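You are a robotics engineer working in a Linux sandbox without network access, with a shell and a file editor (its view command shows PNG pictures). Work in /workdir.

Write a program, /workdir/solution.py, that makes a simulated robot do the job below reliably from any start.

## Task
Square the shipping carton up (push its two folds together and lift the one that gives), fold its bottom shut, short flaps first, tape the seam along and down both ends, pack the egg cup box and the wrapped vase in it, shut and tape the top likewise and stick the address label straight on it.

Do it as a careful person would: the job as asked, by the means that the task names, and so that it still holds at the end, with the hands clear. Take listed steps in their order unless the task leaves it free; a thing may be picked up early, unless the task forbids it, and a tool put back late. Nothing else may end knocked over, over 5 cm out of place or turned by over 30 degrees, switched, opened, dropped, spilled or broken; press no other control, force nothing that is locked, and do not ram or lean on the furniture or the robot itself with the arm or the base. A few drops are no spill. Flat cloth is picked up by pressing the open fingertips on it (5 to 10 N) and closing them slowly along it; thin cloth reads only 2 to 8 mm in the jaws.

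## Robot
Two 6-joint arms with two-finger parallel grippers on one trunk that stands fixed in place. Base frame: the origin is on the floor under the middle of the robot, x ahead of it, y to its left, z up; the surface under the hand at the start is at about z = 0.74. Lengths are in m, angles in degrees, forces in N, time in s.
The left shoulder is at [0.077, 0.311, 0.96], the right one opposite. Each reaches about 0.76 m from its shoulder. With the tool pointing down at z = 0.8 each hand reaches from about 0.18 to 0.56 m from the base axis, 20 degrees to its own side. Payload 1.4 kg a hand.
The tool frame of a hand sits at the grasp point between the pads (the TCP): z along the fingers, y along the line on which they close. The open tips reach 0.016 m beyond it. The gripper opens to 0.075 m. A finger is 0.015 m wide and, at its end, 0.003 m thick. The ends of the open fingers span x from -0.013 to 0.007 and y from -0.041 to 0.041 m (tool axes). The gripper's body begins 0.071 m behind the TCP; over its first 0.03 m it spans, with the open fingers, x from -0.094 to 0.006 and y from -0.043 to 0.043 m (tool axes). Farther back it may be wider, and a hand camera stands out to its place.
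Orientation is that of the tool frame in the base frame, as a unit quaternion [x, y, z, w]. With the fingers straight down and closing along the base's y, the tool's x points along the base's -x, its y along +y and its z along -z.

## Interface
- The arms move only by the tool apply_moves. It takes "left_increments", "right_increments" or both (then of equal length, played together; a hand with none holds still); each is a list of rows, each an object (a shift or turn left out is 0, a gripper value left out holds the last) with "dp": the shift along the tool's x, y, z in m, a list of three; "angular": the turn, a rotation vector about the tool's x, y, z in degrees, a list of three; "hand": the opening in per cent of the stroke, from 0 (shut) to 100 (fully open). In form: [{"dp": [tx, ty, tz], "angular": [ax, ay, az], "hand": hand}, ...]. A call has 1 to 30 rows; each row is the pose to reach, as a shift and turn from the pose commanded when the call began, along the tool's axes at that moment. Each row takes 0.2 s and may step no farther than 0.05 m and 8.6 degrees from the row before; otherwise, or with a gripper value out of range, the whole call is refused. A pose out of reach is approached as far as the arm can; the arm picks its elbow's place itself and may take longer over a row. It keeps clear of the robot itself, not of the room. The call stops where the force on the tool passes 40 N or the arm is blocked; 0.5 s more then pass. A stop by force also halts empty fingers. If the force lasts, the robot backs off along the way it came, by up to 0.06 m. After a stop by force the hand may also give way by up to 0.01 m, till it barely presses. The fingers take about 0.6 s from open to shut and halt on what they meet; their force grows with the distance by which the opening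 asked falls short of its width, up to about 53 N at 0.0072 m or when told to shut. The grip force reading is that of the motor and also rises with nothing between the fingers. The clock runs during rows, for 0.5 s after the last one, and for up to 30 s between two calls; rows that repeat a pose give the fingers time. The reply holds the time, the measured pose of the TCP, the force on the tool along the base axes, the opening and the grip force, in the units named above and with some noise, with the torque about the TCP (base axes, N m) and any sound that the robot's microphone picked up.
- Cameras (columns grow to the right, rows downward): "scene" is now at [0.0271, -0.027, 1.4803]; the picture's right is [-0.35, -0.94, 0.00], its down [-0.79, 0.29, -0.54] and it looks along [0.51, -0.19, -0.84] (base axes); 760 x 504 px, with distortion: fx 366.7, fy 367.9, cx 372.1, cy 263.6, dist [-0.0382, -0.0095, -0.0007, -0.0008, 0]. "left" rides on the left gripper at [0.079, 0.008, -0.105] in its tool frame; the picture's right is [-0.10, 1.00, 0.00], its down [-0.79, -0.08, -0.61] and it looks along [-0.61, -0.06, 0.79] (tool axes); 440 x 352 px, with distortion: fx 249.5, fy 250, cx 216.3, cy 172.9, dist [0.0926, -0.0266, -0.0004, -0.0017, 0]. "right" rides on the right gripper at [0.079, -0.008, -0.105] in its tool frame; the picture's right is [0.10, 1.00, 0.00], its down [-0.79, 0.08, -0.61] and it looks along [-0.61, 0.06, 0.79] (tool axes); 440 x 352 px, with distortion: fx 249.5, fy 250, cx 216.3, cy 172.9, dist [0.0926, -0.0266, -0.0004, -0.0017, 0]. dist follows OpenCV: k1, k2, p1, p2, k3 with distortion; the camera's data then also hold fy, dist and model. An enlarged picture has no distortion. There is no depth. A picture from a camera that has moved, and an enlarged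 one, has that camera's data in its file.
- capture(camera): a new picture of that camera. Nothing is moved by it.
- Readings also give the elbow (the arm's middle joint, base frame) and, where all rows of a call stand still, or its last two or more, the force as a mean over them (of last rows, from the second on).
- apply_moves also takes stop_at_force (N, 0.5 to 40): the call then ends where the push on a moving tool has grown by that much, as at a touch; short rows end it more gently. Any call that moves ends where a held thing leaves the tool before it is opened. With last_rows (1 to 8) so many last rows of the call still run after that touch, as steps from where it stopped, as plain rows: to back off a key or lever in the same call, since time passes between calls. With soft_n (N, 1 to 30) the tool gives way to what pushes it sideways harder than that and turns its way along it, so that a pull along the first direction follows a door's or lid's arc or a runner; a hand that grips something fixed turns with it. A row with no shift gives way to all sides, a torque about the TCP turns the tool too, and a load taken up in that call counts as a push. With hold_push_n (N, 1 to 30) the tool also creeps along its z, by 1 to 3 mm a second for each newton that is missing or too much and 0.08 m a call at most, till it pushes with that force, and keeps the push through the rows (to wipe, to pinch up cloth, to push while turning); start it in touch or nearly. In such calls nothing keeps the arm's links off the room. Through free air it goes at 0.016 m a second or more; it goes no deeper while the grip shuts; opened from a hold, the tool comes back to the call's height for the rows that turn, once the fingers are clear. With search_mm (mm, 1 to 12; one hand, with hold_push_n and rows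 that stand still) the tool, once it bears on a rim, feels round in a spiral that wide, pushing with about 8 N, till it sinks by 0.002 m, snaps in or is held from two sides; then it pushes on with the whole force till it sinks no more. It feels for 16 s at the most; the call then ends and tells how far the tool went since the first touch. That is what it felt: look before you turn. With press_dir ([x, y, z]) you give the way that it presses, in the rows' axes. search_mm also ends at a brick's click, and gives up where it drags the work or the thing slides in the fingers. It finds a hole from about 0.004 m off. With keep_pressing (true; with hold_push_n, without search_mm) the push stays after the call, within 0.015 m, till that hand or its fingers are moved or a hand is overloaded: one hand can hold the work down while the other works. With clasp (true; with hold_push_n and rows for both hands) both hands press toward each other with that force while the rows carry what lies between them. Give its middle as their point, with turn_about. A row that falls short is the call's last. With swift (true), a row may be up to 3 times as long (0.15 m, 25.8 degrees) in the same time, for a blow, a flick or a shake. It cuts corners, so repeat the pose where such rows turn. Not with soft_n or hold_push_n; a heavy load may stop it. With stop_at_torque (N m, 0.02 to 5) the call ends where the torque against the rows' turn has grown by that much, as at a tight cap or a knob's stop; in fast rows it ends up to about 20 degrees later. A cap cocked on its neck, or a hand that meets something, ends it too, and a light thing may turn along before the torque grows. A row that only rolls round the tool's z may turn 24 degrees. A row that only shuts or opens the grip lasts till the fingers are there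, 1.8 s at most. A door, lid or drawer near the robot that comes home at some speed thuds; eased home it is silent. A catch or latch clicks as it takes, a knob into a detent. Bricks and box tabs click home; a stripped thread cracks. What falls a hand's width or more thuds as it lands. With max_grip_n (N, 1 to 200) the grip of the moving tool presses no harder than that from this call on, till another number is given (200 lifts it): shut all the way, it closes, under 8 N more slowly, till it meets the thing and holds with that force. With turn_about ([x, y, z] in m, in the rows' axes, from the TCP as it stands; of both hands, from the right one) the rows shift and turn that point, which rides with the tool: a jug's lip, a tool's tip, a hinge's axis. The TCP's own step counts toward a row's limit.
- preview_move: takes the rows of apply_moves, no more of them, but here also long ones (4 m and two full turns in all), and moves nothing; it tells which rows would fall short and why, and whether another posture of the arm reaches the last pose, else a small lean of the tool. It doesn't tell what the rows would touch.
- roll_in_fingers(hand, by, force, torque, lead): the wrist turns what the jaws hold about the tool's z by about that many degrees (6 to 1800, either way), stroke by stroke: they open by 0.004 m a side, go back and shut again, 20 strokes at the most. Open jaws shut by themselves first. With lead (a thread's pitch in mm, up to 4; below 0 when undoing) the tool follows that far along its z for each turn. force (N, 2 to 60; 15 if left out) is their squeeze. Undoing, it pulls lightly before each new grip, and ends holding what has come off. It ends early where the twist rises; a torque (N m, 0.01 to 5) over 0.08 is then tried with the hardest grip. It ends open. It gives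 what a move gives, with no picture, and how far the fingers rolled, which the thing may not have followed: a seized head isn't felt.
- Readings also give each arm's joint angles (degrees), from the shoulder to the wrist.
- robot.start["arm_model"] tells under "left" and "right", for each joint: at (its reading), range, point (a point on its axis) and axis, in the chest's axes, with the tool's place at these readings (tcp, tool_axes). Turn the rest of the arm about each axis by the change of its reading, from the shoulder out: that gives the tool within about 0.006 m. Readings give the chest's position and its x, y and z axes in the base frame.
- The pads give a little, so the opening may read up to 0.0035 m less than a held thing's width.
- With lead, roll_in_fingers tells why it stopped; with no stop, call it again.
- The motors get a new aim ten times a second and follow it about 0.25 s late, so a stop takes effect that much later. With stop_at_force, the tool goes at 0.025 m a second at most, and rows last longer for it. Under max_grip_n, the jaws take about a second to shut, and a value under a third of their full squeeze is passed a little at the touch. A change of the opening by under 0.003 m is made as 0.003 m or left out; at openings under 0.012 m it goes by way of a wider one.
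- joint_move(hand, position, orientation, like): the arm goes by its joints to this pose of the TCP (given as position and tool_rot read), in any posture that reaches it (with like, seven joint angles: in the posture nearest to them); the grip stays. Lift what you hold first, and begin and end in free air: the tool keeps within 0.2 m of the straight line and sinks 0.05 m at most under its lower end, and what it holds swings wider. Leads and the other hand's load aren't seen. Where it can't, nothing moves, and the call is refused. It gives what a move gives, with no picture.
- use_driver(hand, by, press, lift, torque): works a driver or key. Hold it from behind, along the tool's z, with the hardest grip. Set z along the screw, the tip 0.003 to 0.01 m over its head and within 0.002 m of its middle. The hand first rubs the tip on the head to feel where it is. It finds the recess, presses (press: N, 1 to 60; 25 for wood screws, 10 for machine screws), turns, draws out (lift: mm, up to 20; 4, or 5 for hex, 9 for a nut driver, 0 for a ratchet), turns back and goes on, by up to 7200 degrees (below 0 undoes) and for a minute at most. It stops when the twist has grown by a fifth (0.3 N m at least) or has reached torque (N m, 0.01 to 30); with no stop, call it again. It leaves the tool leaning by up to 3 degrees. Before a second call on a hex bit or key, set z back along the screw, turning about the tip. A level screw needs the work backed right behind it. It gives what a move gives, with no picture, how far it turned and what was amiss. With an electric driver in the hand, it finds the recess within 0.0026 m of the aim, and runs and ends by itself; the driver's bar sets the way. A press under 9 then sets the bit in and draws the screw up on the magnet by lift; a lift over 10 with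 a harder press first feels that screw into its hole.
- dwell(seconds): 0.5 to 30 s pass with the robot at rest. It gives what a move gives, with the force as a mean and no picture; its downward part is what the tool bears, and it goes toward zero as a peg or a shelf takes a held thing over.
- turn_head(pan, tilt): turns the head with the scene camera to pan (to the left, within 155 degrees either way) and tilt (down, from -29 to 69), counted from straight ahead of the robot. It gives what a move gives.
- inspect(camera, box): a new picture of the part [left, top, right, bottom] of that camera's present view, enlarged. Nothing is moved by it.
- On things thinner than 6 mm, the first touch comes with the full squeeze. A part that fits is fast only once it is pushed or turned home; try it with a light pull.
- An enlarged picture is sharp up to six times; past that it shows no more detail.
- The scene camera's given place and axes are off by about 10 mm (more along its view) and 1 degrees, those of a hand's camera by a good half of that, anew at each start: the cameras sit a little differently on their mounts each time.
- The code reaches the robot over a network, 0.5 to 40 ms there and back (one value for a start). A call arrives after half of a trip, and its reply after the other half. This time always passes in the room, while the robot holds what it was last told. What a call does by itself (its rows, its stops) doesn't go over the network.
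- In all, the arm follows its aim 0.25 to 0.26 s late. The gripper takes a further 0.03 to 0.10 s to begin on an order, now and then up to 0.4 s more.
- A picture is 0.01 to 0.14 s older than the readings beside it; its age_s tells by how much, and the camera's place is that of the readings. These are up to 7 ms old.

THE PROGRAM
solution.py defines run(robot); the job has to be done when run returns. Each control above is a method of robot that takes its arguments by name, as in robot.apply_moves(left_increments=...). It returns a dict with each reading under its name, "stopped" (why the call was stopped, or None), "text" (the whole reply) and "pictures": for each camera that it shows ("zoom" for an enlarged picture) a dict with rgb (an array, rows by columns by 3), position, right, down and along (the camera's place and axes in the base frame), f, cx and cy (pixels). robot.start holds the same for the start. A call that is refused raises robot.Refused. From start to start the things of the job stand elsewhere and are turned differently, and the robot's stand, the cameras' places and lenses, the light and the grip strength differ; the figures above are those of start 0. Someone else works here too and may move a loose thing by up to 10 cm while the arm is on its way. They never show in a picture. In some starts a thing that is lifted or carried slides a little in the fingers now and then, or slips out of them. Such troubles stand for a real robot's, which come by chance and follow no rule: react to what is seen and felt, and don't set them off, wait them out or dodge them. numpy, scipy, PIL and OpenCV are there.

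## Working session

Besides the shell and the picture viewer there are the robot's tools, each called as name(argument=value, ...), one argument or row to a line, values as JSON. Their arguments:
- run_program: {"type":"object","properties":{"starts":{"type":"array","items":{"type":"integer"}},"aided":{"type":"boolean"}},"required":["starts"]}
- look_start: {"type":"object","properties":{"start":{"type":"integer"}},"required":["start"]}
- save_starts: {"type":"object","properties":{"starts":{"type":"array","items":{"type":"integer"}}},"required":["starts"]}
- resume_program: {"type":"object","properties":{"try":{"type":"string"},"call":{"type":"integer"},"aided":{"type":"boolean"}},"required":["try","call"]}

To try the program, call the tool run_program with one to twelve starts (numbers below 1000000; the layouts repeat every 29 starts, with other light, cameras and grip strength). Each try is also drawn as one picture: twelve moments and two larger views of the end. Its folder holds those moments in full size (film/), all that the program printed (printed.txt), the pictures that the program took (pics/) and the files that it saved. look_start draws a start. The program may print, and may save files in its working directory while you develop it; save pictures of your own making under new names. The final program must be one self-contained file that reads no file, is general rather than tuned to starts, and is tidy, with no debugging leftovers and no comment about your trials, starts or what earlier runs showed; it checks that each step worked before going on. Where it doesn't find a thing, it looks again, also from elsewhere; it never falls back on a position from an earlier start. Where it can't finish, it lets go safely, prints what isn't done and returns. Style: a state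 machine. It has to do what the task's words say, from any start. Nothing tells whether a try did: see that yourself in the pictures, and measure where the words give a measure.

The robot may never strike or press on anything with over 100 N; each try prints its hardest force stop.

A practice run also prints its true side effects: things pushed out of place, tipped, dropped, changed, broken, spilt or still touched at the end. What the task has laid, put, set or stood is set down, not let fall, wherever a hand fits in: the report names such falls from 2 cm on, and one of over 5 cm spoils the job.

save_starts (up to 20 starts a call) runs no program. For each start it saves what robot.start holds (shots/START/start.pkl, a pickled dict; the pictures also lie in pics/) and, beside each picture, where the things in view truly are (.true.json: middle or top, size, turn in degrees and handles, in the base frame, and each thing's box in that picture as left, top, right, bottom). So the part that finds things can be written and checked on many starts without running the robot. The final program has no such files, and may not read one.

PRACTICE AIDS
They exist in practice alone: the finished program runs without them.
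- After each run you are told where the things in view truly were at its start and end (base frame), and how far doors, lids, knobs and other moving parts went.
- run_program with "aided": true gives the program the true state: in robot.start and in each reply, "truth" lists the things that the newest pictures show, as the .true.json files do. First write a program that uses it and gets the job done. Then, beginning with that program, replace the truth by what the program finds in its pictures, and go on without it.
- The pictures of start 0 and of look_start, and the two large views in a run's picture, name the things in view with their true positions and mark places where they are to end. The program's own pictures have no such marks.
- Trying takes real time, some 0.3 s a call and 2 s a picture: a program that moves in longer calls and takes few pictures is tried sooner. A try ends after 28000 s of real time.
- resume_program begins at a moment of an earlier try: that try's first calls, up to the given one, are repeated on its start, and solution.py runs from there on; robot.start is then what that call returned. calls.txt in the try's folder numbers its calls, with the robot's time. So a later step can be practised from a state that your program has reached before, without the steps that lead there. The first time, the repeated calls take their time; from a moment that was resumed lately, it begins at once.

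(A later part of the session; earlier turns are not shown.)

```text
truly, at the end (base frame, m): egg cup box middle [0.284, 0.554, 0.763], turned -130.0 degrees; shipping carton inside top [0.424, 0.025, 0.813], turned 176.0 degrees; wrapped vase middle [0.293, 0.547, 0.809], turned 65.0 degrees; address label middle [0.385, -0.326, 0.815], turned -94.0 degrees; label feeder middle [0.411, -0.327, 0.777], turned -94.0 degrees; shipping carton back top flap middle [0.275, -0.101, 0.751], turned to 0.0 degrees (shut 90.0, open 0.0); shipping carton front top flap middle [0.414, -0.111, 0.742], turned to 0.0 degrees (shut 90.0, open 0.0); shipping carton left top flap middle [0.445, -0.109, 0.748], turned to 0.0 degrees (shut 90.0, open 0.0); shipping carton back bottom flap middle [0.287, 0.076, 0.751], turned to 0.0 degrees (shut 90.0, open 0.0); red tape gun middle [0.639, -0.439, 0.769], turned 70.0 degrees; shipping carton front bottom flap middle [0.426, 0.066, 0.742], turned to 0.0 degrees (shut 90.0, open 0.0); shipping carton left bottom flap middle [0.456, 0.06, 0.748], turned to 0.0 degrees (shut 90.0, open 0.0); shipping carton back wall middle [0.281, -0.013, 0.751], turned to 178.0 degrees (shut 90.0, open 0.0); shipping carton left wall middle [0.45, -0.024, 0.748], turned to 2.0 degrees (shut 90.0, open 0.0)
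truly, parts that move: shipping carton back top flap turns from 90 (shut) to 0 (open) degrees: 0 at the start, 0 to 0 on the way, 0 at the end; shipping carton back bottom flap turns from 90 (shut) to 0 (open) degrees: 0 at the start, 0 to 0 on the way, 0 at the end; shipping carton right bottom flap turns from 90 (shut) to 0 (open) degrees: -0 at the start, -0 to -0 on the way, -0 at the end; shipping carton back wall turns from 90 (shut) to 0 (open) degrees: 178 at the start, 178 to 178 on the way, 178 at the end; shipping carton front top flap turns from 90 (shut) to 0 (open) degrees: 0 at the start, 0 to 0 on the way, 0 at the end; shipping carton left top flap turns from 90 (shut) to 0 (open) degrees: 0 at the start, 0 to 0 on the way, 0 at the end; shipping carton front bottom flap turns from 90 (shut) to 0 (open) degrees: 0 at the start, 0 to 0 on the way, 0 at the end; shipping carton left bottom flap turns from 90 (shut) to 0 (open) degrees: 0 at the start, 0 to 0 on the way, 0 at the end
Trouble while trying to move the wares out of the way: the egg cup box is not where it was laid.
Trouble while trying to move the wares out of the way: the egg cup box is out of reach.
Trouble while trying to move the wares out of the way: the wrapped vase is not where it was laid.
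Trouble while trying to move the wares out of the way: the wrapped vase keeps moving.
Trouble while trying to move the wares out of the way: the wrapped vase keeps moving.
Trouble while trying to move the wares out of the way: the wrapped vase keeps moving.
Trouble while trying to move the wares out of the way: the wrapped vase keeps moving.
Trouble while trying to move the wares out of the way: the wrapped vase keeps moving.
Trouble while trying to move the wares out of the way: the wrapped vase keeps moving.
Trouble while trying to move the wares out of the way: the wrapped vase keeps moving.
Trouble while trying to move the wares out of the way: the wrapped vase keeps moving.
Trouble while trying to move the wares out of the way: the wrapped vase keeps moving.
Trouble while trying to move the wares out of the way: the wrapped vase keeps moving.
Trouble while trying to move the wares out of the way: the wrapped vase keeps moving.
Trouble while trying to move the wares out of the way: the wrapped vase is not where it was laid.
Trouble while trying to move the wares out of the way: the egg cup box is not to be seen.
Could not move the wares out of the way.
Not done: squaring the carton up, shutting and taping its bottom, packing the wares, shutting and taping its top, sticking the label on straight, putting the tape gun back.

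start 3006: the program ran to its end; ended at 608 s after 496 calls; force stops 0; side effects: none; picture: runs/142_start3006/film.png
truly, at the start (base frame, m): egg cup box middle [0.414, 0.185, 0.763], turned 115.0 degrees; shipping carton inside top [0.434, -0.008, 0.813], turned -148.0 degrees; wrapped vase middle [0.616, 0.216, 0.762], turned 57.0 degrees; address label middle [0.371, -0.36, 0.815], turned -108.0 degrees; shipping carton back wall middle [0.34, -0.121, 0.751], turned to 178.0 degrees (shut 90.0, open 0.0); shipping carton right wall middle [0.314, -0.137, 0.744], turned to 2.0 degrees (shut 90.0, open 0.0); shipping carton back bottom flap middle [0.293, -0.046, 0.751], turned to 0.0 degrees (shut 90.0, open 0.0); shipping carton back top flap middle [0.387, -0.197, 0.751], turned to 0.0 degrees (shut 90.0, open 0.0); shipping carton right top flap middle [0.359, -0.209, 0.744], turned to -0.0 degrees (shut 90.0, open 0.0); shipping carton front bottom flap middle [0.412, 0.028, 0.742], turned to 0.0 degrees (shut 90.0, open 0.0); shipping carton left bottom flap middle [0.44, 0.04, 0.748], turned to 0.0 degrees (shut 90.0, open 0.0); shipping carton left wall middle [0.485, -0.032, 0.748], turned to 2.0 degrees (shut 90.0, open 0.0); shipping carton front top flap middle [0.506, -0.123, 0.742], turned to 0.0 degrees (shut 90.0, open 0.0); shipping carton left top flap middle [0.529, -0.104, 0.748], turned to 0.0 degrees (shut 90.0, open 0.0); label feeder middle [0.396, -0.368, 0.777], turned -108.0 degrees
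truly, at the end (base frame, m): shipping carton middle [0.409, -0.062, 0.864], turned -24.0 degrees; egg cup box middle [0.313, 0.584, 0.763], turned -140.0 degrees; shipping carton inside top [0.439, 0.003, 0.911], turned -24.0 degrees; wrapped vase middle [0.417, 0.491, 0.762], turned 41.0 degrees; address label middle [0.371, -0.36, 0.815], turned -108.0 degrees; label feeder middle [0.396, -0.368, 0.777], turned -108.0 degrees; shipping carton front bottom flap middle [0.421, -0.036, 0.939], turned to 53.0 degrees (shut 90.0, open 0.0); shipping carton left wall middle [0.348, 0.044, 0.864], turned to 88.0 degrees (shut 90.0, open 0.0); shipping carton left bottom flap middle [0.38, 0.028, 0.913], turned to 91.2 degrees (shut 90.0, open 0.0); shipping carton back bottom flap middle [0.461, 0.041, 0.939], turned to 53.0 degrees (shut 90.0, open 0.0); shipping carton back wall middle [0.472, 0.067, 0.864], turned to 92.0 degrees (shut 90.0, open 0.0); shipping carton front top flap middle [0.41, -0.062, 0.775], turned to 0.8 degrees (shut 90.0, open 0.0); shipping carton left top flap middle [0.348, 0.044, 0.779], turned to -0.0 degrees (shut 90.0, open 0.0); shipping carton right bottom flap middle [0.502, -0.024, 0.913], turned to 90.7 degrees (shut 90.0, open 0.0); shipping carton back top flap middle [0.472, 0.066, 0.775], turned to 1.3 degrees (shut 90.0, open 0.0); shipping carton right wall middle [0.534, -0.039, 0.864], turned to 88.0 degrees (shut 90.0, open 0.0)
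truly, parts that move: shipping carton back wall turns from 90 (shut) to 0 (open) degrees: 178 at the start, 45 to 178 on the way, 92 at the end; shipping carton right wall turns from 90 (shut) to 0 (open) degrees: 2 at the start, 2 to 135.1 on the way, 88 at the end; shipping carton back bottom flap turns from 90 (shut) to 0 (open) degrees: 0 at the start, -15.6 to 90.4 on the way, 53 at the end; shipping carton back top flap turns from 90 (shut) to 0 (open) degrees: 0 at the start, 0 to 1.3 on the way, 1.3 at the end; shipping carton right top flap turns from 90 (shut) to 0 (open) degrees: -0 at the start, -0.1 to -0 on the way, -0 at the end; shipping carton front bottom flap turns from 90 (shut) to 0 (open) degrees: 0 at the start, -1.8 to 90.4 on the way, 53 at the end; shipping carton left bottom flap turns from 90 (shut) to 0 (open) degrees: 0 at the start, 0 to 150.7 on the way, 91.2 at the end; shipping carton left wall turns from 90 (shut) to 0 (open) degrees: 2 at the start, 2 to 135 on the way, 88 at the end
Trouble while trying to take the tape gun: the move was stopped: stopped in row 7 (right hand): the held thing left the tool; the commanded pose is now the measured one.
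Trouble while trying to get the tape gun within reach: the tape gun is not to be seen.
Trouble while trying to get the tape gun within reach: the tape gun is not to be seen.
Trouble while trying to get the tape gun within reach: the tape gun is not to be seen.
Trouble while trying to get the tape gun within reach: the tape gun is not to be seen.
Trouble while trying to get the tape gun within reach: the tape gun is not to be seen.
Trouble while trying to get the tape gun within reach: the tape gun is not to be seen.
Trouble while trying to get the tape gun within reach: the tape gun is not to be seen.
Trouble while trying to get the tape gun within reach: the tape gun is not to be seen.
Trouble while trying to get the tape gun within reach: the tape gun is not to be seen.
Trouble while trying to get the tape gun within reach: the tape gun is not to be seen.
Trouble while trying to get the tape gun within reach: the tape gun is not to be seen.
Trouble while trying to get the tape gun within reach: the tape gun is not to be seen.
Trouble while trying to get the tape gun within reach: the tape gun is not to be seen.
Trouble while trying to get the tape gun within reach: the tape gun is not to be seen.
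Trouble while trying to get the tape gun within reach: the tape gun is not to be seen.
Could not get the tape gun within reach.
Not done: shutting and taping its bottom, packing the wares, shutting and taping its top, sticking the label on straight, putting the tape gun back.

start 3007: the program ran to its end; ended at 1412 s after 902 calls; force stops 1, the hardest at 40 N; side effects: none; picture: runs/142_start3007/film.png
truly, at the start (base frame, m): egg cup box middle [0.542, 0.18, 0.763], turned -159.0 degrees; shipping carton inside top [0.429, -0.027, 0.813], turned -101.0 degrees; wrapped vase middle [0.675, 0.145, 0.762], turned -114.0 degrees; address label middle [0.356, -0.326, 0.815], turned -106.0 degrees; shipping carton back bottom flap middle [0.362, -0.157, 0.751], turned to 0.0 degrees (shut 90.0, open 0.0); shipping carton front bottom flap middle [0.388, -0.019, 0.742], turned to 0.0 degrees (shut 90.0, open 0.0); shipping carton left bottom flap middle [0.398, 0.009, 0.748], turned to 0.0 degrees (shut 90.0, open 0.0); shipping carton back wall middle [0.45, -0.173, 0.751], turned to 178.0 degrees (shut 90.0, open 0.0); shipping carton left wall middle [0.481, -0.006, 0.748], turned to 2.0 degrees (shut 90.0, open 0.0); label feeder middle [0.381, -0.333, 0.777], turned -106.0 degrees; shipping carton back top flap middle [0.537, -0.19, 0.751], turned to 0.0 degrees (shut 90.0, open 0.0); shipping carton front top flap middle [0.563, -0.052, 0.742], turned to 0.0 degrees (shut 90.0, open 0.0); shipping carton left top flap middle [0.565, -0.022, 0.748], turned to 0.0 degrees (shut 90.0, open 0.0)
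truly, at the end (base frame, m): shipping carton middle [0.478, -0.048, 0.795], turned -162.0 degrees; egg cup box middle [0.452, 0.048, 0.77], turned -161.0 degrees; wrapped vase middle [0.467, -0.019, 0.769], turned 15.0 degrees; address label middle [0.465, 0.003, 0.85], turned -72.0 degrees; label feeder middle [0.381, -0.333, 0.777], turned -107.0 degrees; shipping carton back wall middle [0.433, 0.088, 0.795], turned to 90.3 degrees (shut 90.0, open 0.0); shipping carton back top flap middle [0.444, 0.054, 0.848], turned to 90.1 degrees (shut 90.0, open 0.0); red tape gun middle [0.593, -0.262, 0.769], turned 104.0 degrees; shipping carton right top flap middle [0.392, 0.0, 0.844], turned to 89.9 degrees (shut 90.0, open 0.0); shipping carton front top flap middle [0.467, -0.014, 0.848], turned to 90.3 degrees (shut 90.0, open 0.0); shipping carton right wall middle [0.358, -0.011, 0.795], turned to 89.7 degrees (shut 90.0, open 0.0)
truly, parts that move: shipping carton back bottom flap turns from 90 (shut) to 0 (open) degrees: 0 at the start, -16 to 90.4 on the way, 90 at the end; shipping carton front bottom flap turns from 90 (shut) to 0 (open) degrees: 0 at the start, -0.7 to 90.4 on the way, 90 at the end; shipping carton left bottom flap turns from 90 (shut) to 0 (open) degrees: 0 at the start, 0 to 150.1 on the way, 89.7 at the end; shipping carton back wall turns from 90 (shut) to 0 (open) degrees: 178 at the start, 45 to 178 on the way, 90.3 at the end; shipping carton left wall turns from 90 (shut) to 0 (open) degrees: 2 at the start, 2 to 135.1 on the way, 89.7 at the end; shipping carton back top flap turns from 90 (shut) to 0 (open) degrees: 0 at the start, -1.1 to 90.4 on the way, 90.1 at the end; shipping carton front top flap turns from 90 (shut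) to 0 (open) degrees: 0 at the start, 0 to 90.3 on the way, 90.3 at the end; shipping carton left top flap turns from 90 (shut) to 0 (open) degrees: 0 at the start, -2 to 134.9 on the way, 89.9 at the end
Trouble while trying to move the wares out of the way: the move was stopped: stopped in row 1 (left hand): the force on the tool passed its limit at 40 N (the readings are from after the stop); the commanded pose is now the measured one.
Trouble while trying to lay the tape gun down: the move was stopped: stopped in row 25 (right hand): the held thing left the tool; the commanded pose is now the measured one.
Trouble while trying to put the tape gun back: the tape gun is no longer there.
Trouble while trying to put the tape gun back: the tape gun is no longer there.
Trouble while trying to put the tape gun back: the tape gun is no longer there.
Could not put the tape gun back.
Not done: putting the tape gun back.

start 3008: the program ran to its end; ended at 1058 s after 693 calls; force stops 0; side effects: none; picture: runs/142_start3008/film.png
truly, at the start (base frame, m): shipping carton middle [0.417, 0.068, 0.742], turned -127.0 degrees; egg cup box middle [0.449, 0.314, 0.763], turned 74.0 degrees; shipping carton inside top [0.38, 0.096, 0.813], turned -127.0 degrees; wrapped vase middle [0.611, 0.326, 0.762], turned 83.0 degrees; address label middle [0.352, -0.268, 0.815], turned -73.0 degrees; shipping carton back bottom flap middle [0.262, 0.009, 0.751], turned to 0.0 degrees (shut 90.0, open 0.0); shipping carton back wall middle [0.333, -0.044, 0.751], turned to 178.0 degrees (shut 90.0, open 0.0); shipping carton back top flap middle [0.404, -0.097, 0.751], turned to 0.0 degrees (shut 90.0, open 0.0); shipping carton front bottom flap middle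 [0.346, 0.121, 0.742], turned to 0.0 degrees (shut 90.0, open 0.0); label feeder middle [0.376, -0.26, 0.777], turned -73.0 degrees; shipping carton left bottom flap middle [0.367, 0.143, 0.748], turned to 0.0 degrees (shut 90.0, open 0.0); shipping carton left wall middle [0.435, 0.092, 0.748], turned to 2.0 degrees (shut 90.0, open 0.0); shipping carton front top flap middle [0.488, 0.014, 0.742], turned to 0.0 degrees (shut 90.0, open 0.0); shipping carton left top flap middle [0.503, 0.041, 0.748], turned to 0.0 degrees (shut 90.0, open 0.0)
truly, at the end (base frame, m): shipping carton middle [0.477, -0.047, 0.795], turned -159.0 degrees; egg cup box middle [0.44, 0.046, 0.77], turned 22.0 degrees; address label middle [0.457, 0.003, 0.85], turned -69.0 degrees; label feeder middle [0.376, -0.26, 0.777], turned -73.0 degrees; shipping carton back wall middle [0.424, 0.087, 0.795], turned to 90.6 degrees (shut 90.0, open 0.0); shipping carton back top flap middle [0.437, 0.054, 0.848], turned to 90.1 degrees (shut 90.0, open 0.0); shipping carton right top flap middle [0.388, -0.004, 0.844], turned to 89.9 degrees (shut 90.0, open 0.0); shipping carton left top flap middle [0.512, 0.044, 0.844], turned to 89.9 degrees (shut 90.0, open 0.0); shipping carton right wall middle [0.355, -0.017, 0.795], turned to 89.4 degrees (shut 90.0, open 0.0); red tape gun middle [0.66, -0.342, 0.769], turned 97.0 degrees; shipping carton front top flap middle [0.464, -0.013, 0.848], turned to 90.2 degrees (shut 90.0, open 0.0); shipping carton left wall middle [0.545, 0.057, 0.795], turned to 89.4 degrees (shut 90.0, open 0.0); shipping carton left bottom flap middle [0.512, 0.044, 0.745], turned to 89.7 degrees (shut 90.0, open 0.0)
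truly, parts that move: shipping carton back bottom flap turns from 90 (shut) to 0 (open) degrees: 0 at the start, -17 to 90.4 on the way, 90 at the end; shipping carton back wall turns from 90 (shut) to 0 (open) degrees: 178 at the start, 45 to 178 on the way, 90.6 at the end; shipping carton back top flap turns from 90 (shut) to 0 (open) degrees: 0 at the start, -0.4 to 90.4 on the way, 90.1 at the end; shipping carton front bottom flap turns from 90 (shut) to 0 (open) degrees: 0 at the start, -0.2 to 90.4 on the way, 90 at the end; shipping carton left bottom flap turns from 90 (shut) to 0 (open) degrees: 0 at the start, 0 to 150.9 on the way, 89.7 at the end; shipping carton left wall turns from 90 (shut) to 0 (open) degrees: 2 at the start, 2 to 135 on the way, 89.4 at the end; shipping carton front top flap turns from 90 (shut) to 0 (open) degrees: 0 at the start, -0.1 to 90.3 on the way, 90.2 at the end; shipping carton left top flap turns from 90 (shut) to 0 (open) degrees: 0 at the start, -1.5 to 137.1 on the way, 89.9 at the end
Trouble while trying to move the wares out of the way: the move was stopped: stopped in row 6 (left hand): the held thing left the tool; the commanded pose is now the measured one.
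Trouble while trying to pick up a ware: the move was stopped: stopped in row 5 (left hand): the held thing left the tool; the commanded pose is now the measured one.
The job is done.

start 3009: the program ran to its end; ended at 1048 s after 693 calls; force stops 0; side effects: none; picture: runs/142_start3009/film.png
truly, at the start (base frame, m): shipping carton middle [0.437, -0.061, 0.742], turned 23.0 degrees; egg cup box middle [0.514, 0.186, 0.763], turned -20.0 degrees; shipping carton inside top [0.456, -0.105, 0.813], turned 23.0 degrees; wrapped vase middle [0.637, 0.316, 0.762], turned -45.0 degrees; address label middle [0.481, -0.292, 0.815], turned -92.0 degrees; shipping carton left wall middle [0.41, -0.073, 0.748], turned to 2.0 degrees (shut 90.0, open 0.0); shipping carton left bottom flap middle [0.443, -0.151, 0.748], turned to 0.0 degrees (shut 90.0, open 0.0); shipping carton left top flap middle [0.377, 0.006, 0.748], turned to 0.0 degrees (shut 90.0, open 0.0); shipping carton front bottom flap middle [0.472, -0.143, 0.742], turned to 0.0 degrees (shut 90.0, open 0.0); shipping carton front top flap middle [0.403, 0.021, 0.742], turned to 0.0 degrees (shut 90.0, open 0.0); label feeder middle [0.507, -0.293, 0.777], turned -92.0 degrees; shipping carton back wall middle [0.567, -0.007, 0.751], turned to 178.0 degrees (shut 90.0, open 0.0); shipping carton back bottom flap middle [0.601, -0.089, 0.751], turned to 0.0 degrees (shut 90.0, open 0.0); shipping carton back top flap middle [0.532, 0.075, 0.751], turned to 0.0 degrees (shut 90.0, open 0.0); shipping carton right top flap middle [0.561, 0.083, 0.744], turned to -0.0 degrees (shut 90.0, open 0.0)
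truly, at the end (base frame, m): shipping carton middle [0.483, -0.049, 0.795], turned -161.0 degrees; egg cup box middle [0.451, 0.045, 0.77], turned 20.0 degrees; shipping carton inside top [0.46, 0.019, 0.748], turned -161.0 degrees; wrapped vase middle [0.474, -0.02, 0.769], turned 18.0 degrees; address label middle [0.466, 0.004, 0.851], turned -71.0 degrees; label feeder middle [0.507, -0.293, 0.777], turned -92.0 degrees; shipping carton back wall middle [0.435, 0.087, 0.795], turned to 90.4 degrees (shut 90.0, open 0.0); shipping carton back top flap middle [0.447, 0.053, 0.848], turned to 90.1 degrees (shut 90.0, open 0.0); shipping carton right top flap middle [0.397, -0.003, 0.844], turned to 89.9 degrees (shut 90.0, open 0.0); shipping carton front top flap middle [0.472, -0.015, 0.848], turned to 90.2 degrees (shut 90.0, open 0.0); shipping carton right wall middle [0.363, -0.014, 0.795], turned to 89.6 degrees (shut 90.0, open 0.0); shipping carton left top flap middle [0.522, 0.041, 0.844], turned to 89.9 degrees (shut 90.0, open 0.0); shipping carton back bottom flap middle [0.447, 0.053, 0.742], turned to 90.0 degrees (shut 90.0, open 0.0)
truly, parts that move: shipping carton left wall turns from 90 (shut) to 0 (open) degrees: 2 at the start, 2 to 135 on the way, 89.6 at the end; shipping carton left bottom flap turns from 90 (shut) to 0 (open) degrees: 0 at the start, 0 to 145.1 on the way, 89.7 at the end; shipping carton left top flap turns from 90 (shut) to 0 (open) degrees: 0 at the start, -0.2 to 134.9 on the way, 89.9 at the end; shipping carton front bottom flap turns from 90 (shut) to 0 (open) degrees: 0 at the start, -1.5 to 90.3 on the way, 90 at the end; shipping carton front top flap turns from 90 (shut) to 0 (open) degrees: 0 at the start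, -1.5 to 90.3 on the way, 90.2 at the end; shipping carton back wall turns from 90 (shut) to 0 (open) degrees: 178 at the start, 45 to 178 on the way, 90.4 at the end; shipping carton back bottom flap turns from 90 (shut) to 0 (open) degrees: 0 at the start, -15.2 to 90.3 on the way, 90 at the end; shipping carton back top flap turns from 90 (shut) to 0 (open) degrees: 0 at the start, -1.3 to 90.3 on the way, 90.1 at the end
The job is done.

start 3010: the program ran to its end; ended at 1007 s after 658 calls; force stops 0; side effects: none; picture: runs/142_start3010/film.png
truly, at the start (base frame, m): egg cup box middle [0.703, 0.181, 0.763], turned -89.0 degrees; shipping carton inside top [0.401, 0.167, 0.813], turned -94.0 degrees; wrapped vase middle [0.356, 0.326, 0.762], turned 170.0 degrees; address label middle [0.498, -0.212, 0.815], turned -84.0 degrees; shipping carton back bottom flap middle [0.35, 0.03, 0.751], turned to 0.0 degrees (shut 90.0, open 0.0); shipping carton back wall middle [0.439, 0.024, 0.751], turned to 178.0 degrees (shut 90.0, open 0.0); shipping carton left bottom flap middle [0.365, 0.199, 0.748], turned to 0.0 degrees (shut 90.0, open 0.0); shipping carton front bottom flap middle [0.359, 0.17, 0.742], turned to 0.0 degrees (shut 90.0, open 0.0); shipping carton left wall middle [0.45, 0.194, 0.748], turned to 2.0 degrees (shut 90.0, open 0.0); shipping carton back top flap middle [0.527, 0.018, 0.751], turned to 0.0 degrees (shut 90.0, open 0.0); label feeder middle [0.523, -0.209, 0.777], turned -84.0 degrees; shipping carton left top flap middle [0.534, 0.188, 0.748], turned to 0.0 degrees (shut 90.0, open 0.0); shipping carton front top flap middle [0.536, 0.158, 0.742], turned to 0.0 degrees (shut 90.0, open 0.0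)
truly, at the end (base frame, m): shipping carton middle [0.474, -0.049, 0.795], turned -163.0 degrees; egg cup box middle [0.449, 0.048, 0.77], turned -163.0 degrees; shipping carton inside top [0.454, 0.02, 0.748], turned -163.0 degrees; wrapped vase middle [0.463, -0.02, 0.769], turned -167.0 degrees; address label middle [0.459, 0.008, 0.85], turned -74.0 degrees; label feeder middle [0.523, -0.209, 0.777], turned -84.0 degrees; shipping carton back wall middle [0.433, 0.089, 0.795], turned to 90.3 degrees (shut 90.0, open 0.0); shipping carton back top flap middle [0.443, 0.055, 0.848], turned to 90.2 degrees (shut 90.0, open 0.0); shipping carton right top flap middle [0.39, 0.001, 0.844], turned to 89.9 degrees (shut 90.0, open 0.0); shipping carton front top flap middle [0.464, -0.015, 0.848], turned to 90.2 degrees (shut 90.0, open 0.0); shipping carton left top flap middle [0.517, 0.039, 0.844], turned to 89.9 degrees (shut 90.0, open 0.0); shipping carton right wall middle [0.356, -0.009, 0.795], turned to 89.7 degrees (shut 90.0, open 0.0); shipping carton back bottom flap middle [0.443, 0.055, 0.742], turned to 90.0 degrees (shut 90.0, open 0.0); shipping carton left wall middle [0.551, 0.049, 0.795], turned to 89.7 degrees (shut 90.0, open 0.0)
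truly, parts that move: shipping carton back bottom flap turns from 90 (shut) to 0 (open) degrees: 0 at the start, -17.6 to 90.4 on the way, 90 at the end; shipping carton back wall turns from 90 (shut) to 0 (open) degrees: 178 at the start, 45 to 178 on the way, 90.3 at the end; shipping carton left bottom flap turns from 90 (shut) to 0 (open) degrees: 0 at the start, 0 to 150.7 on the way, 89.7 at the end; shipping carton front bottom flap turns from 90 (shut) to 0 (open) degrees: 0 at the start, -1.1 to 90.4 on the way, 90 at the end; shipping carton left wall turns from 90 (shut) to 0 (open) degrees: 2 at the start, 2 to 135.1 on the way, 89.7 at the end; shipping carton back top flap turns from 90 (shut) to 0 (open) degrees: 0 at the start, -1.9 to 90.4 on the way, 90.2 at the end; shipping carton left top flap turns from 90 (shut) to 0 (open) degrees: 0 at the start, -0.4 to 134.9 on the way, 89.9 at the end; shipping carton front top flap turns from 90 (shut) to 0 (open) degrees: 0 at the start, -1.6 to 90.3 on the way, 90.2 at the end
The job is done.

start 3011: the program ran to its end; ended at 1008 s after 664 calls; force stops 0; side effects: none; picture: runs/142_start3011/film.png
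truly, at the start (base frame, m): shipping carton middle [0.457, 0.093, 0.742], turned -97.0 degrees; egg cup box middle [0.466, 0.287, 0.763], turned 46.0 degrees; shipping carton inside top [0.411, 0.099, 0.813], turned -97.0 degrees; wrapped vase middle [0.63, 0.259, 0.762], turned -90.0 degrees; address label middle [0.347, -0.272, 0.815], turned -115.0 degrees; shipping carton left bottom flap middle [0.377, 0.133, 0.748], turned to 0.0 degrees (shut 90.0, open 0.0); shipping carton back bottom flap middle [0.351, -0.035, 0.751], turned to 0.0 degrees (shut 90.0, open 0.0); shipping carton front bottom flap middle [0.369, 0.104, 0.742], turned to 0.0 degrees (shut 90.0, open 0.0); shipping carton left wall middle [0.461, 0.122, 0.748], turned to 2.0 degrees (shut 90.0, open 0.0); shipping carton back wall middle [0.44, -0.046, 0.751], turned to 178.0 degrees (shut 90.0, open 0.0); shipping carton left top flap middle [0.545, 0.112, 0.748], turned to 0.0 degrees (shut 90.0, open 0.0); shipping carton front top flap middle [0.545, 0.081, 0.742], turned to 0.0 degrees (shut 90.0, open 0.0); label feeder middle [0.37, -0.283, 0.777], turned -115.0 degrees; shipping carton back top flap middle [0.528, -0.057, 0.751], turned to 0.0 degrees (shut 90.0, open 0.0); leaflet middle [0.795, 0.188, 0.873], turned -89.0 degrees
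truly, at the end (base frame, m): shipping carton middle [0.476, -0.051, 0.795], turned -161.0 degrees; egg cup box middle [0.448, 0.045, 0.77], turned 19.0 degrees; shipping carton inside top [0.452, 0.016, 0.748], turned -161.0 degrees; wrapped vase middle [0.469, -0.021, 0.769], turned 19.0 degrees; address label middle [0.458, 0.006, 0.85], turned -71.0 degrees; label feeder middle [0.37, -0.283, 0.777], turned -115.0 degrees; shipping carton back wall middle [0.427, 0.084, 0.795], turned to 90.3 degrees (shut 90.0, open 0.0); shipping carton back top flap middle [0.439, 0.05, 0.848], turned to 90.2 degrees (shut 90.0, open 0.0); red tape gun middle [0.62, -0.33, 0.769], turned 68.0 degrees; shipping carton right top flap middle [0.389, -0.006, 0.844], turned to 89.9 degrees (shut 90.0, open 0.0); shipping carton front top flap middle [0.464, -0.018, 0.848], turned to 90.2 degrees (shut 90.0, open 0.0); shipping carton right wall middle [0.355, -0.017, 0.795], turned to 89.7 degrees (shut 90.0, open 0.0); shipping carton left top flap middle [0.514, 0.038, 0.844], turned to 89.9 degrees (shut 90.0, open 0.0); shipping carton back bottom flap middle [0.439, 0.05, 0.742], turned to 90.0 degrees (shut 90.0, open 0.0); shipping carton left wall middle [0.547, 0.05, 0.795], turned to 89.7 degrees (shut 90.0, open 0.0); shipping carton front bottom flap middle [0.464, -0.018, 0.742], turned to 90.0 degrees (shut 90.0, open 0.0)
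truly, parts that move: shipping carton left bottom flap turns from 90 (shut) to 0 (open) degrees: 0 at the start, 0 to 150.6 on the way, 89.7 at the end; shipping carton back bottom flap turns from 90 (shut) to 0 (open) degrees: 0 at the start, -14.6 to 90.4 on the way, 90 at the end; shipping carton front bottom flap turns from 90 (shut) to 0 (open) degrees: 0 at the start, -2 to 90.4 on the way, 90 at the end; shipping carton left wall turns from 90 (shut) to 0 (open) degrees: 2 at the start, 2 to 135.1 on the way, 89.7 at the end; shipping carton back wall turns from 90 (shut) to 0 (open) degrees: 178 at the start, 45 to 178 on the way, 90.3 at the end; shipping carton left top flap turns from 90 (shut) to 0 (open) degrees: 0 at the start, -0.8 to 134.9 on the way, 89.9 at the end; shipping carton front top flap turns from 90 (shut) to 0 (open) degrees: 0 at the start, -1 to 90.3 on the way, 90.2 at the end; shipping carton back top flap turns from 90 (shut) to 0 (open) degrees: 0 at the start, -0.8 to 90.4 on the way, 90.2 at the end
Trouble while trying to move the wares out of the way: the wrapped vase is not in the hand.
The job is done.
```

```bash
cd /workdir; for s in 3001 3005 3006 3007; do echo "=== $s"; grep -n -E '^== |^!! |!!' runs/142_start$s/trace.txt | cut -c1-160 | head -60; done; wc -l dev/src/*.py
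```

```text
=== 3001
1:== SURVEY 0
21:== CLEAR 37
40:== CLEAR 57
58:== DRAW_IN 75
101:== OPEN_UP 122
113:== SQUARE 133
115:== DRAW_IN 134
117:== OPEN_UP 136
137:== SQUARE 155
169:!! the right hand is held off its way
170:== SQUARE 186
172:== DRAW_IN 187
178:!! the flat carton is not to be seen
179:== DRAW_IN 202
185:!! the flat carton is not to be seen
186:== DRAW_IN 217
192:!! the flat carton is not to be seen
193:== DRAW_IN 232
199:!! the flat carton is not to be seen
200:== DRAW_IN 247
206:!! the flat carton is not to be seen
207:== DRAW_IN 262
213:!! the flat carton is not to be seen
214:== DRAW_IN 277
220:!! the flat carton is not to be seen
221:== DRAW_IN 292
227:!! the flat carton is not to be seen
228:== DRAW_IN 307
234:!! the flat carton is not to be seen
235:== DRAW_IN 322
241:!! the flat carton is not to be seen
242:== DRAW_IN 337
248:!! the flat carton is not to be seen
249:== DRAW_IN 352
255:!! the flat carton is not to be seen
256:== DRAW_IN 367
262:!! the flat carton is not to be seen
263:== DRAW_IN 382
269:!! the flat carton is not to be seen
=== 3005
1:== SURVEY 0
21:== CLEAR 37
54:!! the egg cup box is not where it was laid
55:== CLEAR 72
71:!! the egg cup box is out of reach
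72:== CLEAR 90
103:!! the wrapped vase is not where it was laid
104:== CLEAR 124
132:!! the wrapped vase keeps moving
133:== CLEAR 155
163:!! the wrapped vase keeps moving
164:== CLEAR 188
195:!! the wrapped vase keeps moving
196:== CLEAR 222
226:!! the wrapped vase keeps moving
227:== CLEAR 255
256:!! the wrapped vase keeps moving
257:== CLEAR 287
286:!! the wrapped vase keeps moving
287:== CLEAR 319
316:!! the wrapped vase keeps moving
317:== CLEAR 351
347:!! the wrapped vase keeps moving
348:== CLEAR 384
378:!! the wrapped vase keeps moving
379:== CLEAR 417
409:!! the wrapped vase keeps moving
410:== CLEAR 450
439:!! the wrapped vase keeps moving
440:== CLEAR 482
483:!! the wrapped vase is not where it was laid
484:== CLEAR 528
499:!! the egg cup box is not to be seen
=== 3006
1:== SURVEY 0
21:== CLEAR 37
42:== CLEAR 59
66:== DRAW_IN 83
103:== OPEN_UP 123
124:== SQUARE 143
148:== SQUARE 167
150:== STAND_UP 168
164:== STAND_UP 181
165:== FOLD_SHORT 182
187:== FOLD_LONG 204
220:== REACH_GUN 237
225:== TAKE_GUN 241
245:!! the move was stopped: stopped in row 7 (right hand): the held thing left the tool; the commanded pose is now the measured one
246:== REACH_GUN 262
255:!! the tape gun is not to be seen
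256:== REACH_GUN 277
265:!! the tape gun is not to be seen
266:== REACH_GUN 292
275:!! the tape gun is not to be seen
276:== REACH_GUN 307
286:!! the tape gun is not to be seen
287:== REACH_GUN 323
296:!! the tape gun is not to be seen
297:== REACH_GUN 338
307:!! the tape gun is not to be seen
308:== REACH_GUN 354
317:!! the tape gun is not to be seen
318:== REACH_GUN 369
327:!! the tape gun is not to be seen
328:== REACH_GUN 384
337:!! the tape gun is not to be seen
338:== REACH_GUN 399
347:!! the tape gun is not to be seen
348:== REACH_GUN 414
357:!! the tape gun is not to be seen
358:== REACH_GUN 429
367:!! the tape gun is not to be seen
368:== REACH_GUN 444
378:!! the tape gun is not to be seen
379:== REACH_GUN 460
389:!! the tape gun is not to be seen
390:== REACH_GUN 476
400:!! the tape gun is not to be seen
=== 3007
1:== SURVEY 0
21:== CLEAR 37
40:== CLEAR 57
58:== CLEAR 76
75:!! the move was stopped: stopped in row 1 (left hand): the force on the tool passed its limit at 40 N (the readings are from after the stop); the commanded p
76:== CLEAR 96
98:== DRAW_IN 118
124:== OPEN_UP 146
144:== SQUARE 165
167:== SQUARE 188
169:== STAND_UP 189
184:== STAND_UP 203
185:== FOLD_SHORT 204
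207:== FOLD_LONG 226
238:== REACH_GUN 257
250:== REACH_GUN 268
262:== REACH_GUN 279
276:== REACH_GUN 292
281:== TAKE_GUN 296
298:== SET_GUN 313
313:== TAPE_UP 327
322:== TAPE_ALONG 335
335:== TAPE_OVER 347
342:== TAPE_DOWN 353
350:== CUT_TAPE 360
355:== CHECK_TAPE 364
364:== LAY_GUN 372
378:== TURN_OVER 386
407:== TURN_OVER 415
410:== FETCH2 417
425:== PACK2 431
439:== FETCH2 444
455:== PACK2 459
467:== FETCH2 470
472:== FOLD_SHORT2 474
503:== FOLD_LONG2 505
537:== REACH_GUN2 539
542:== TAKE_GUN2 543
556:== SET_GUN2 556
571:== TAPE_UP2 570
579:== TAPE_ALONG2 577
595:== TAPE_OVER2 592
602:== TAPE_DOWN2 598
609:== CUT_TAPE2 604
614:== CHECK_TAPE2 608
623:== LAY_GUN2 616
631:!! the move was stopped: stopped in row 25 (right hand): the held thing left the tool; the commanded pose is now the measured one
632:== LAY_GUN2 625
633:== TAKE_LABEL2 625
665:== STICK_LABEL2 658
686:== RUB_LABEL2 678
700:== TIDY2 691
714:== TIDY2 704
727:== TIDY2 716
742:== TIDY2 730
757:== TIDY2 744
772:== TIDY2 758
786:== TIDY2 771
801:== TIDY2 785
815:== TIDY2 798
   103 dev/src/10_geometry.py
   208 dev/src/20_arm.py
   242 dev/src/30_rig.py
   181 dev/src/40_vision.py
   192 dev/src/45_things.py
   377 dev/src/48_eyes.py
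   191 dev/src/50_wares.py
   178 dev/src/55_square.py
   157 dev/src/60_flaps.py
   369 dev/src/70_tape.py
    88 dev/src/80_label.py
   396 dev/src/90_job.py
  2682 total
```

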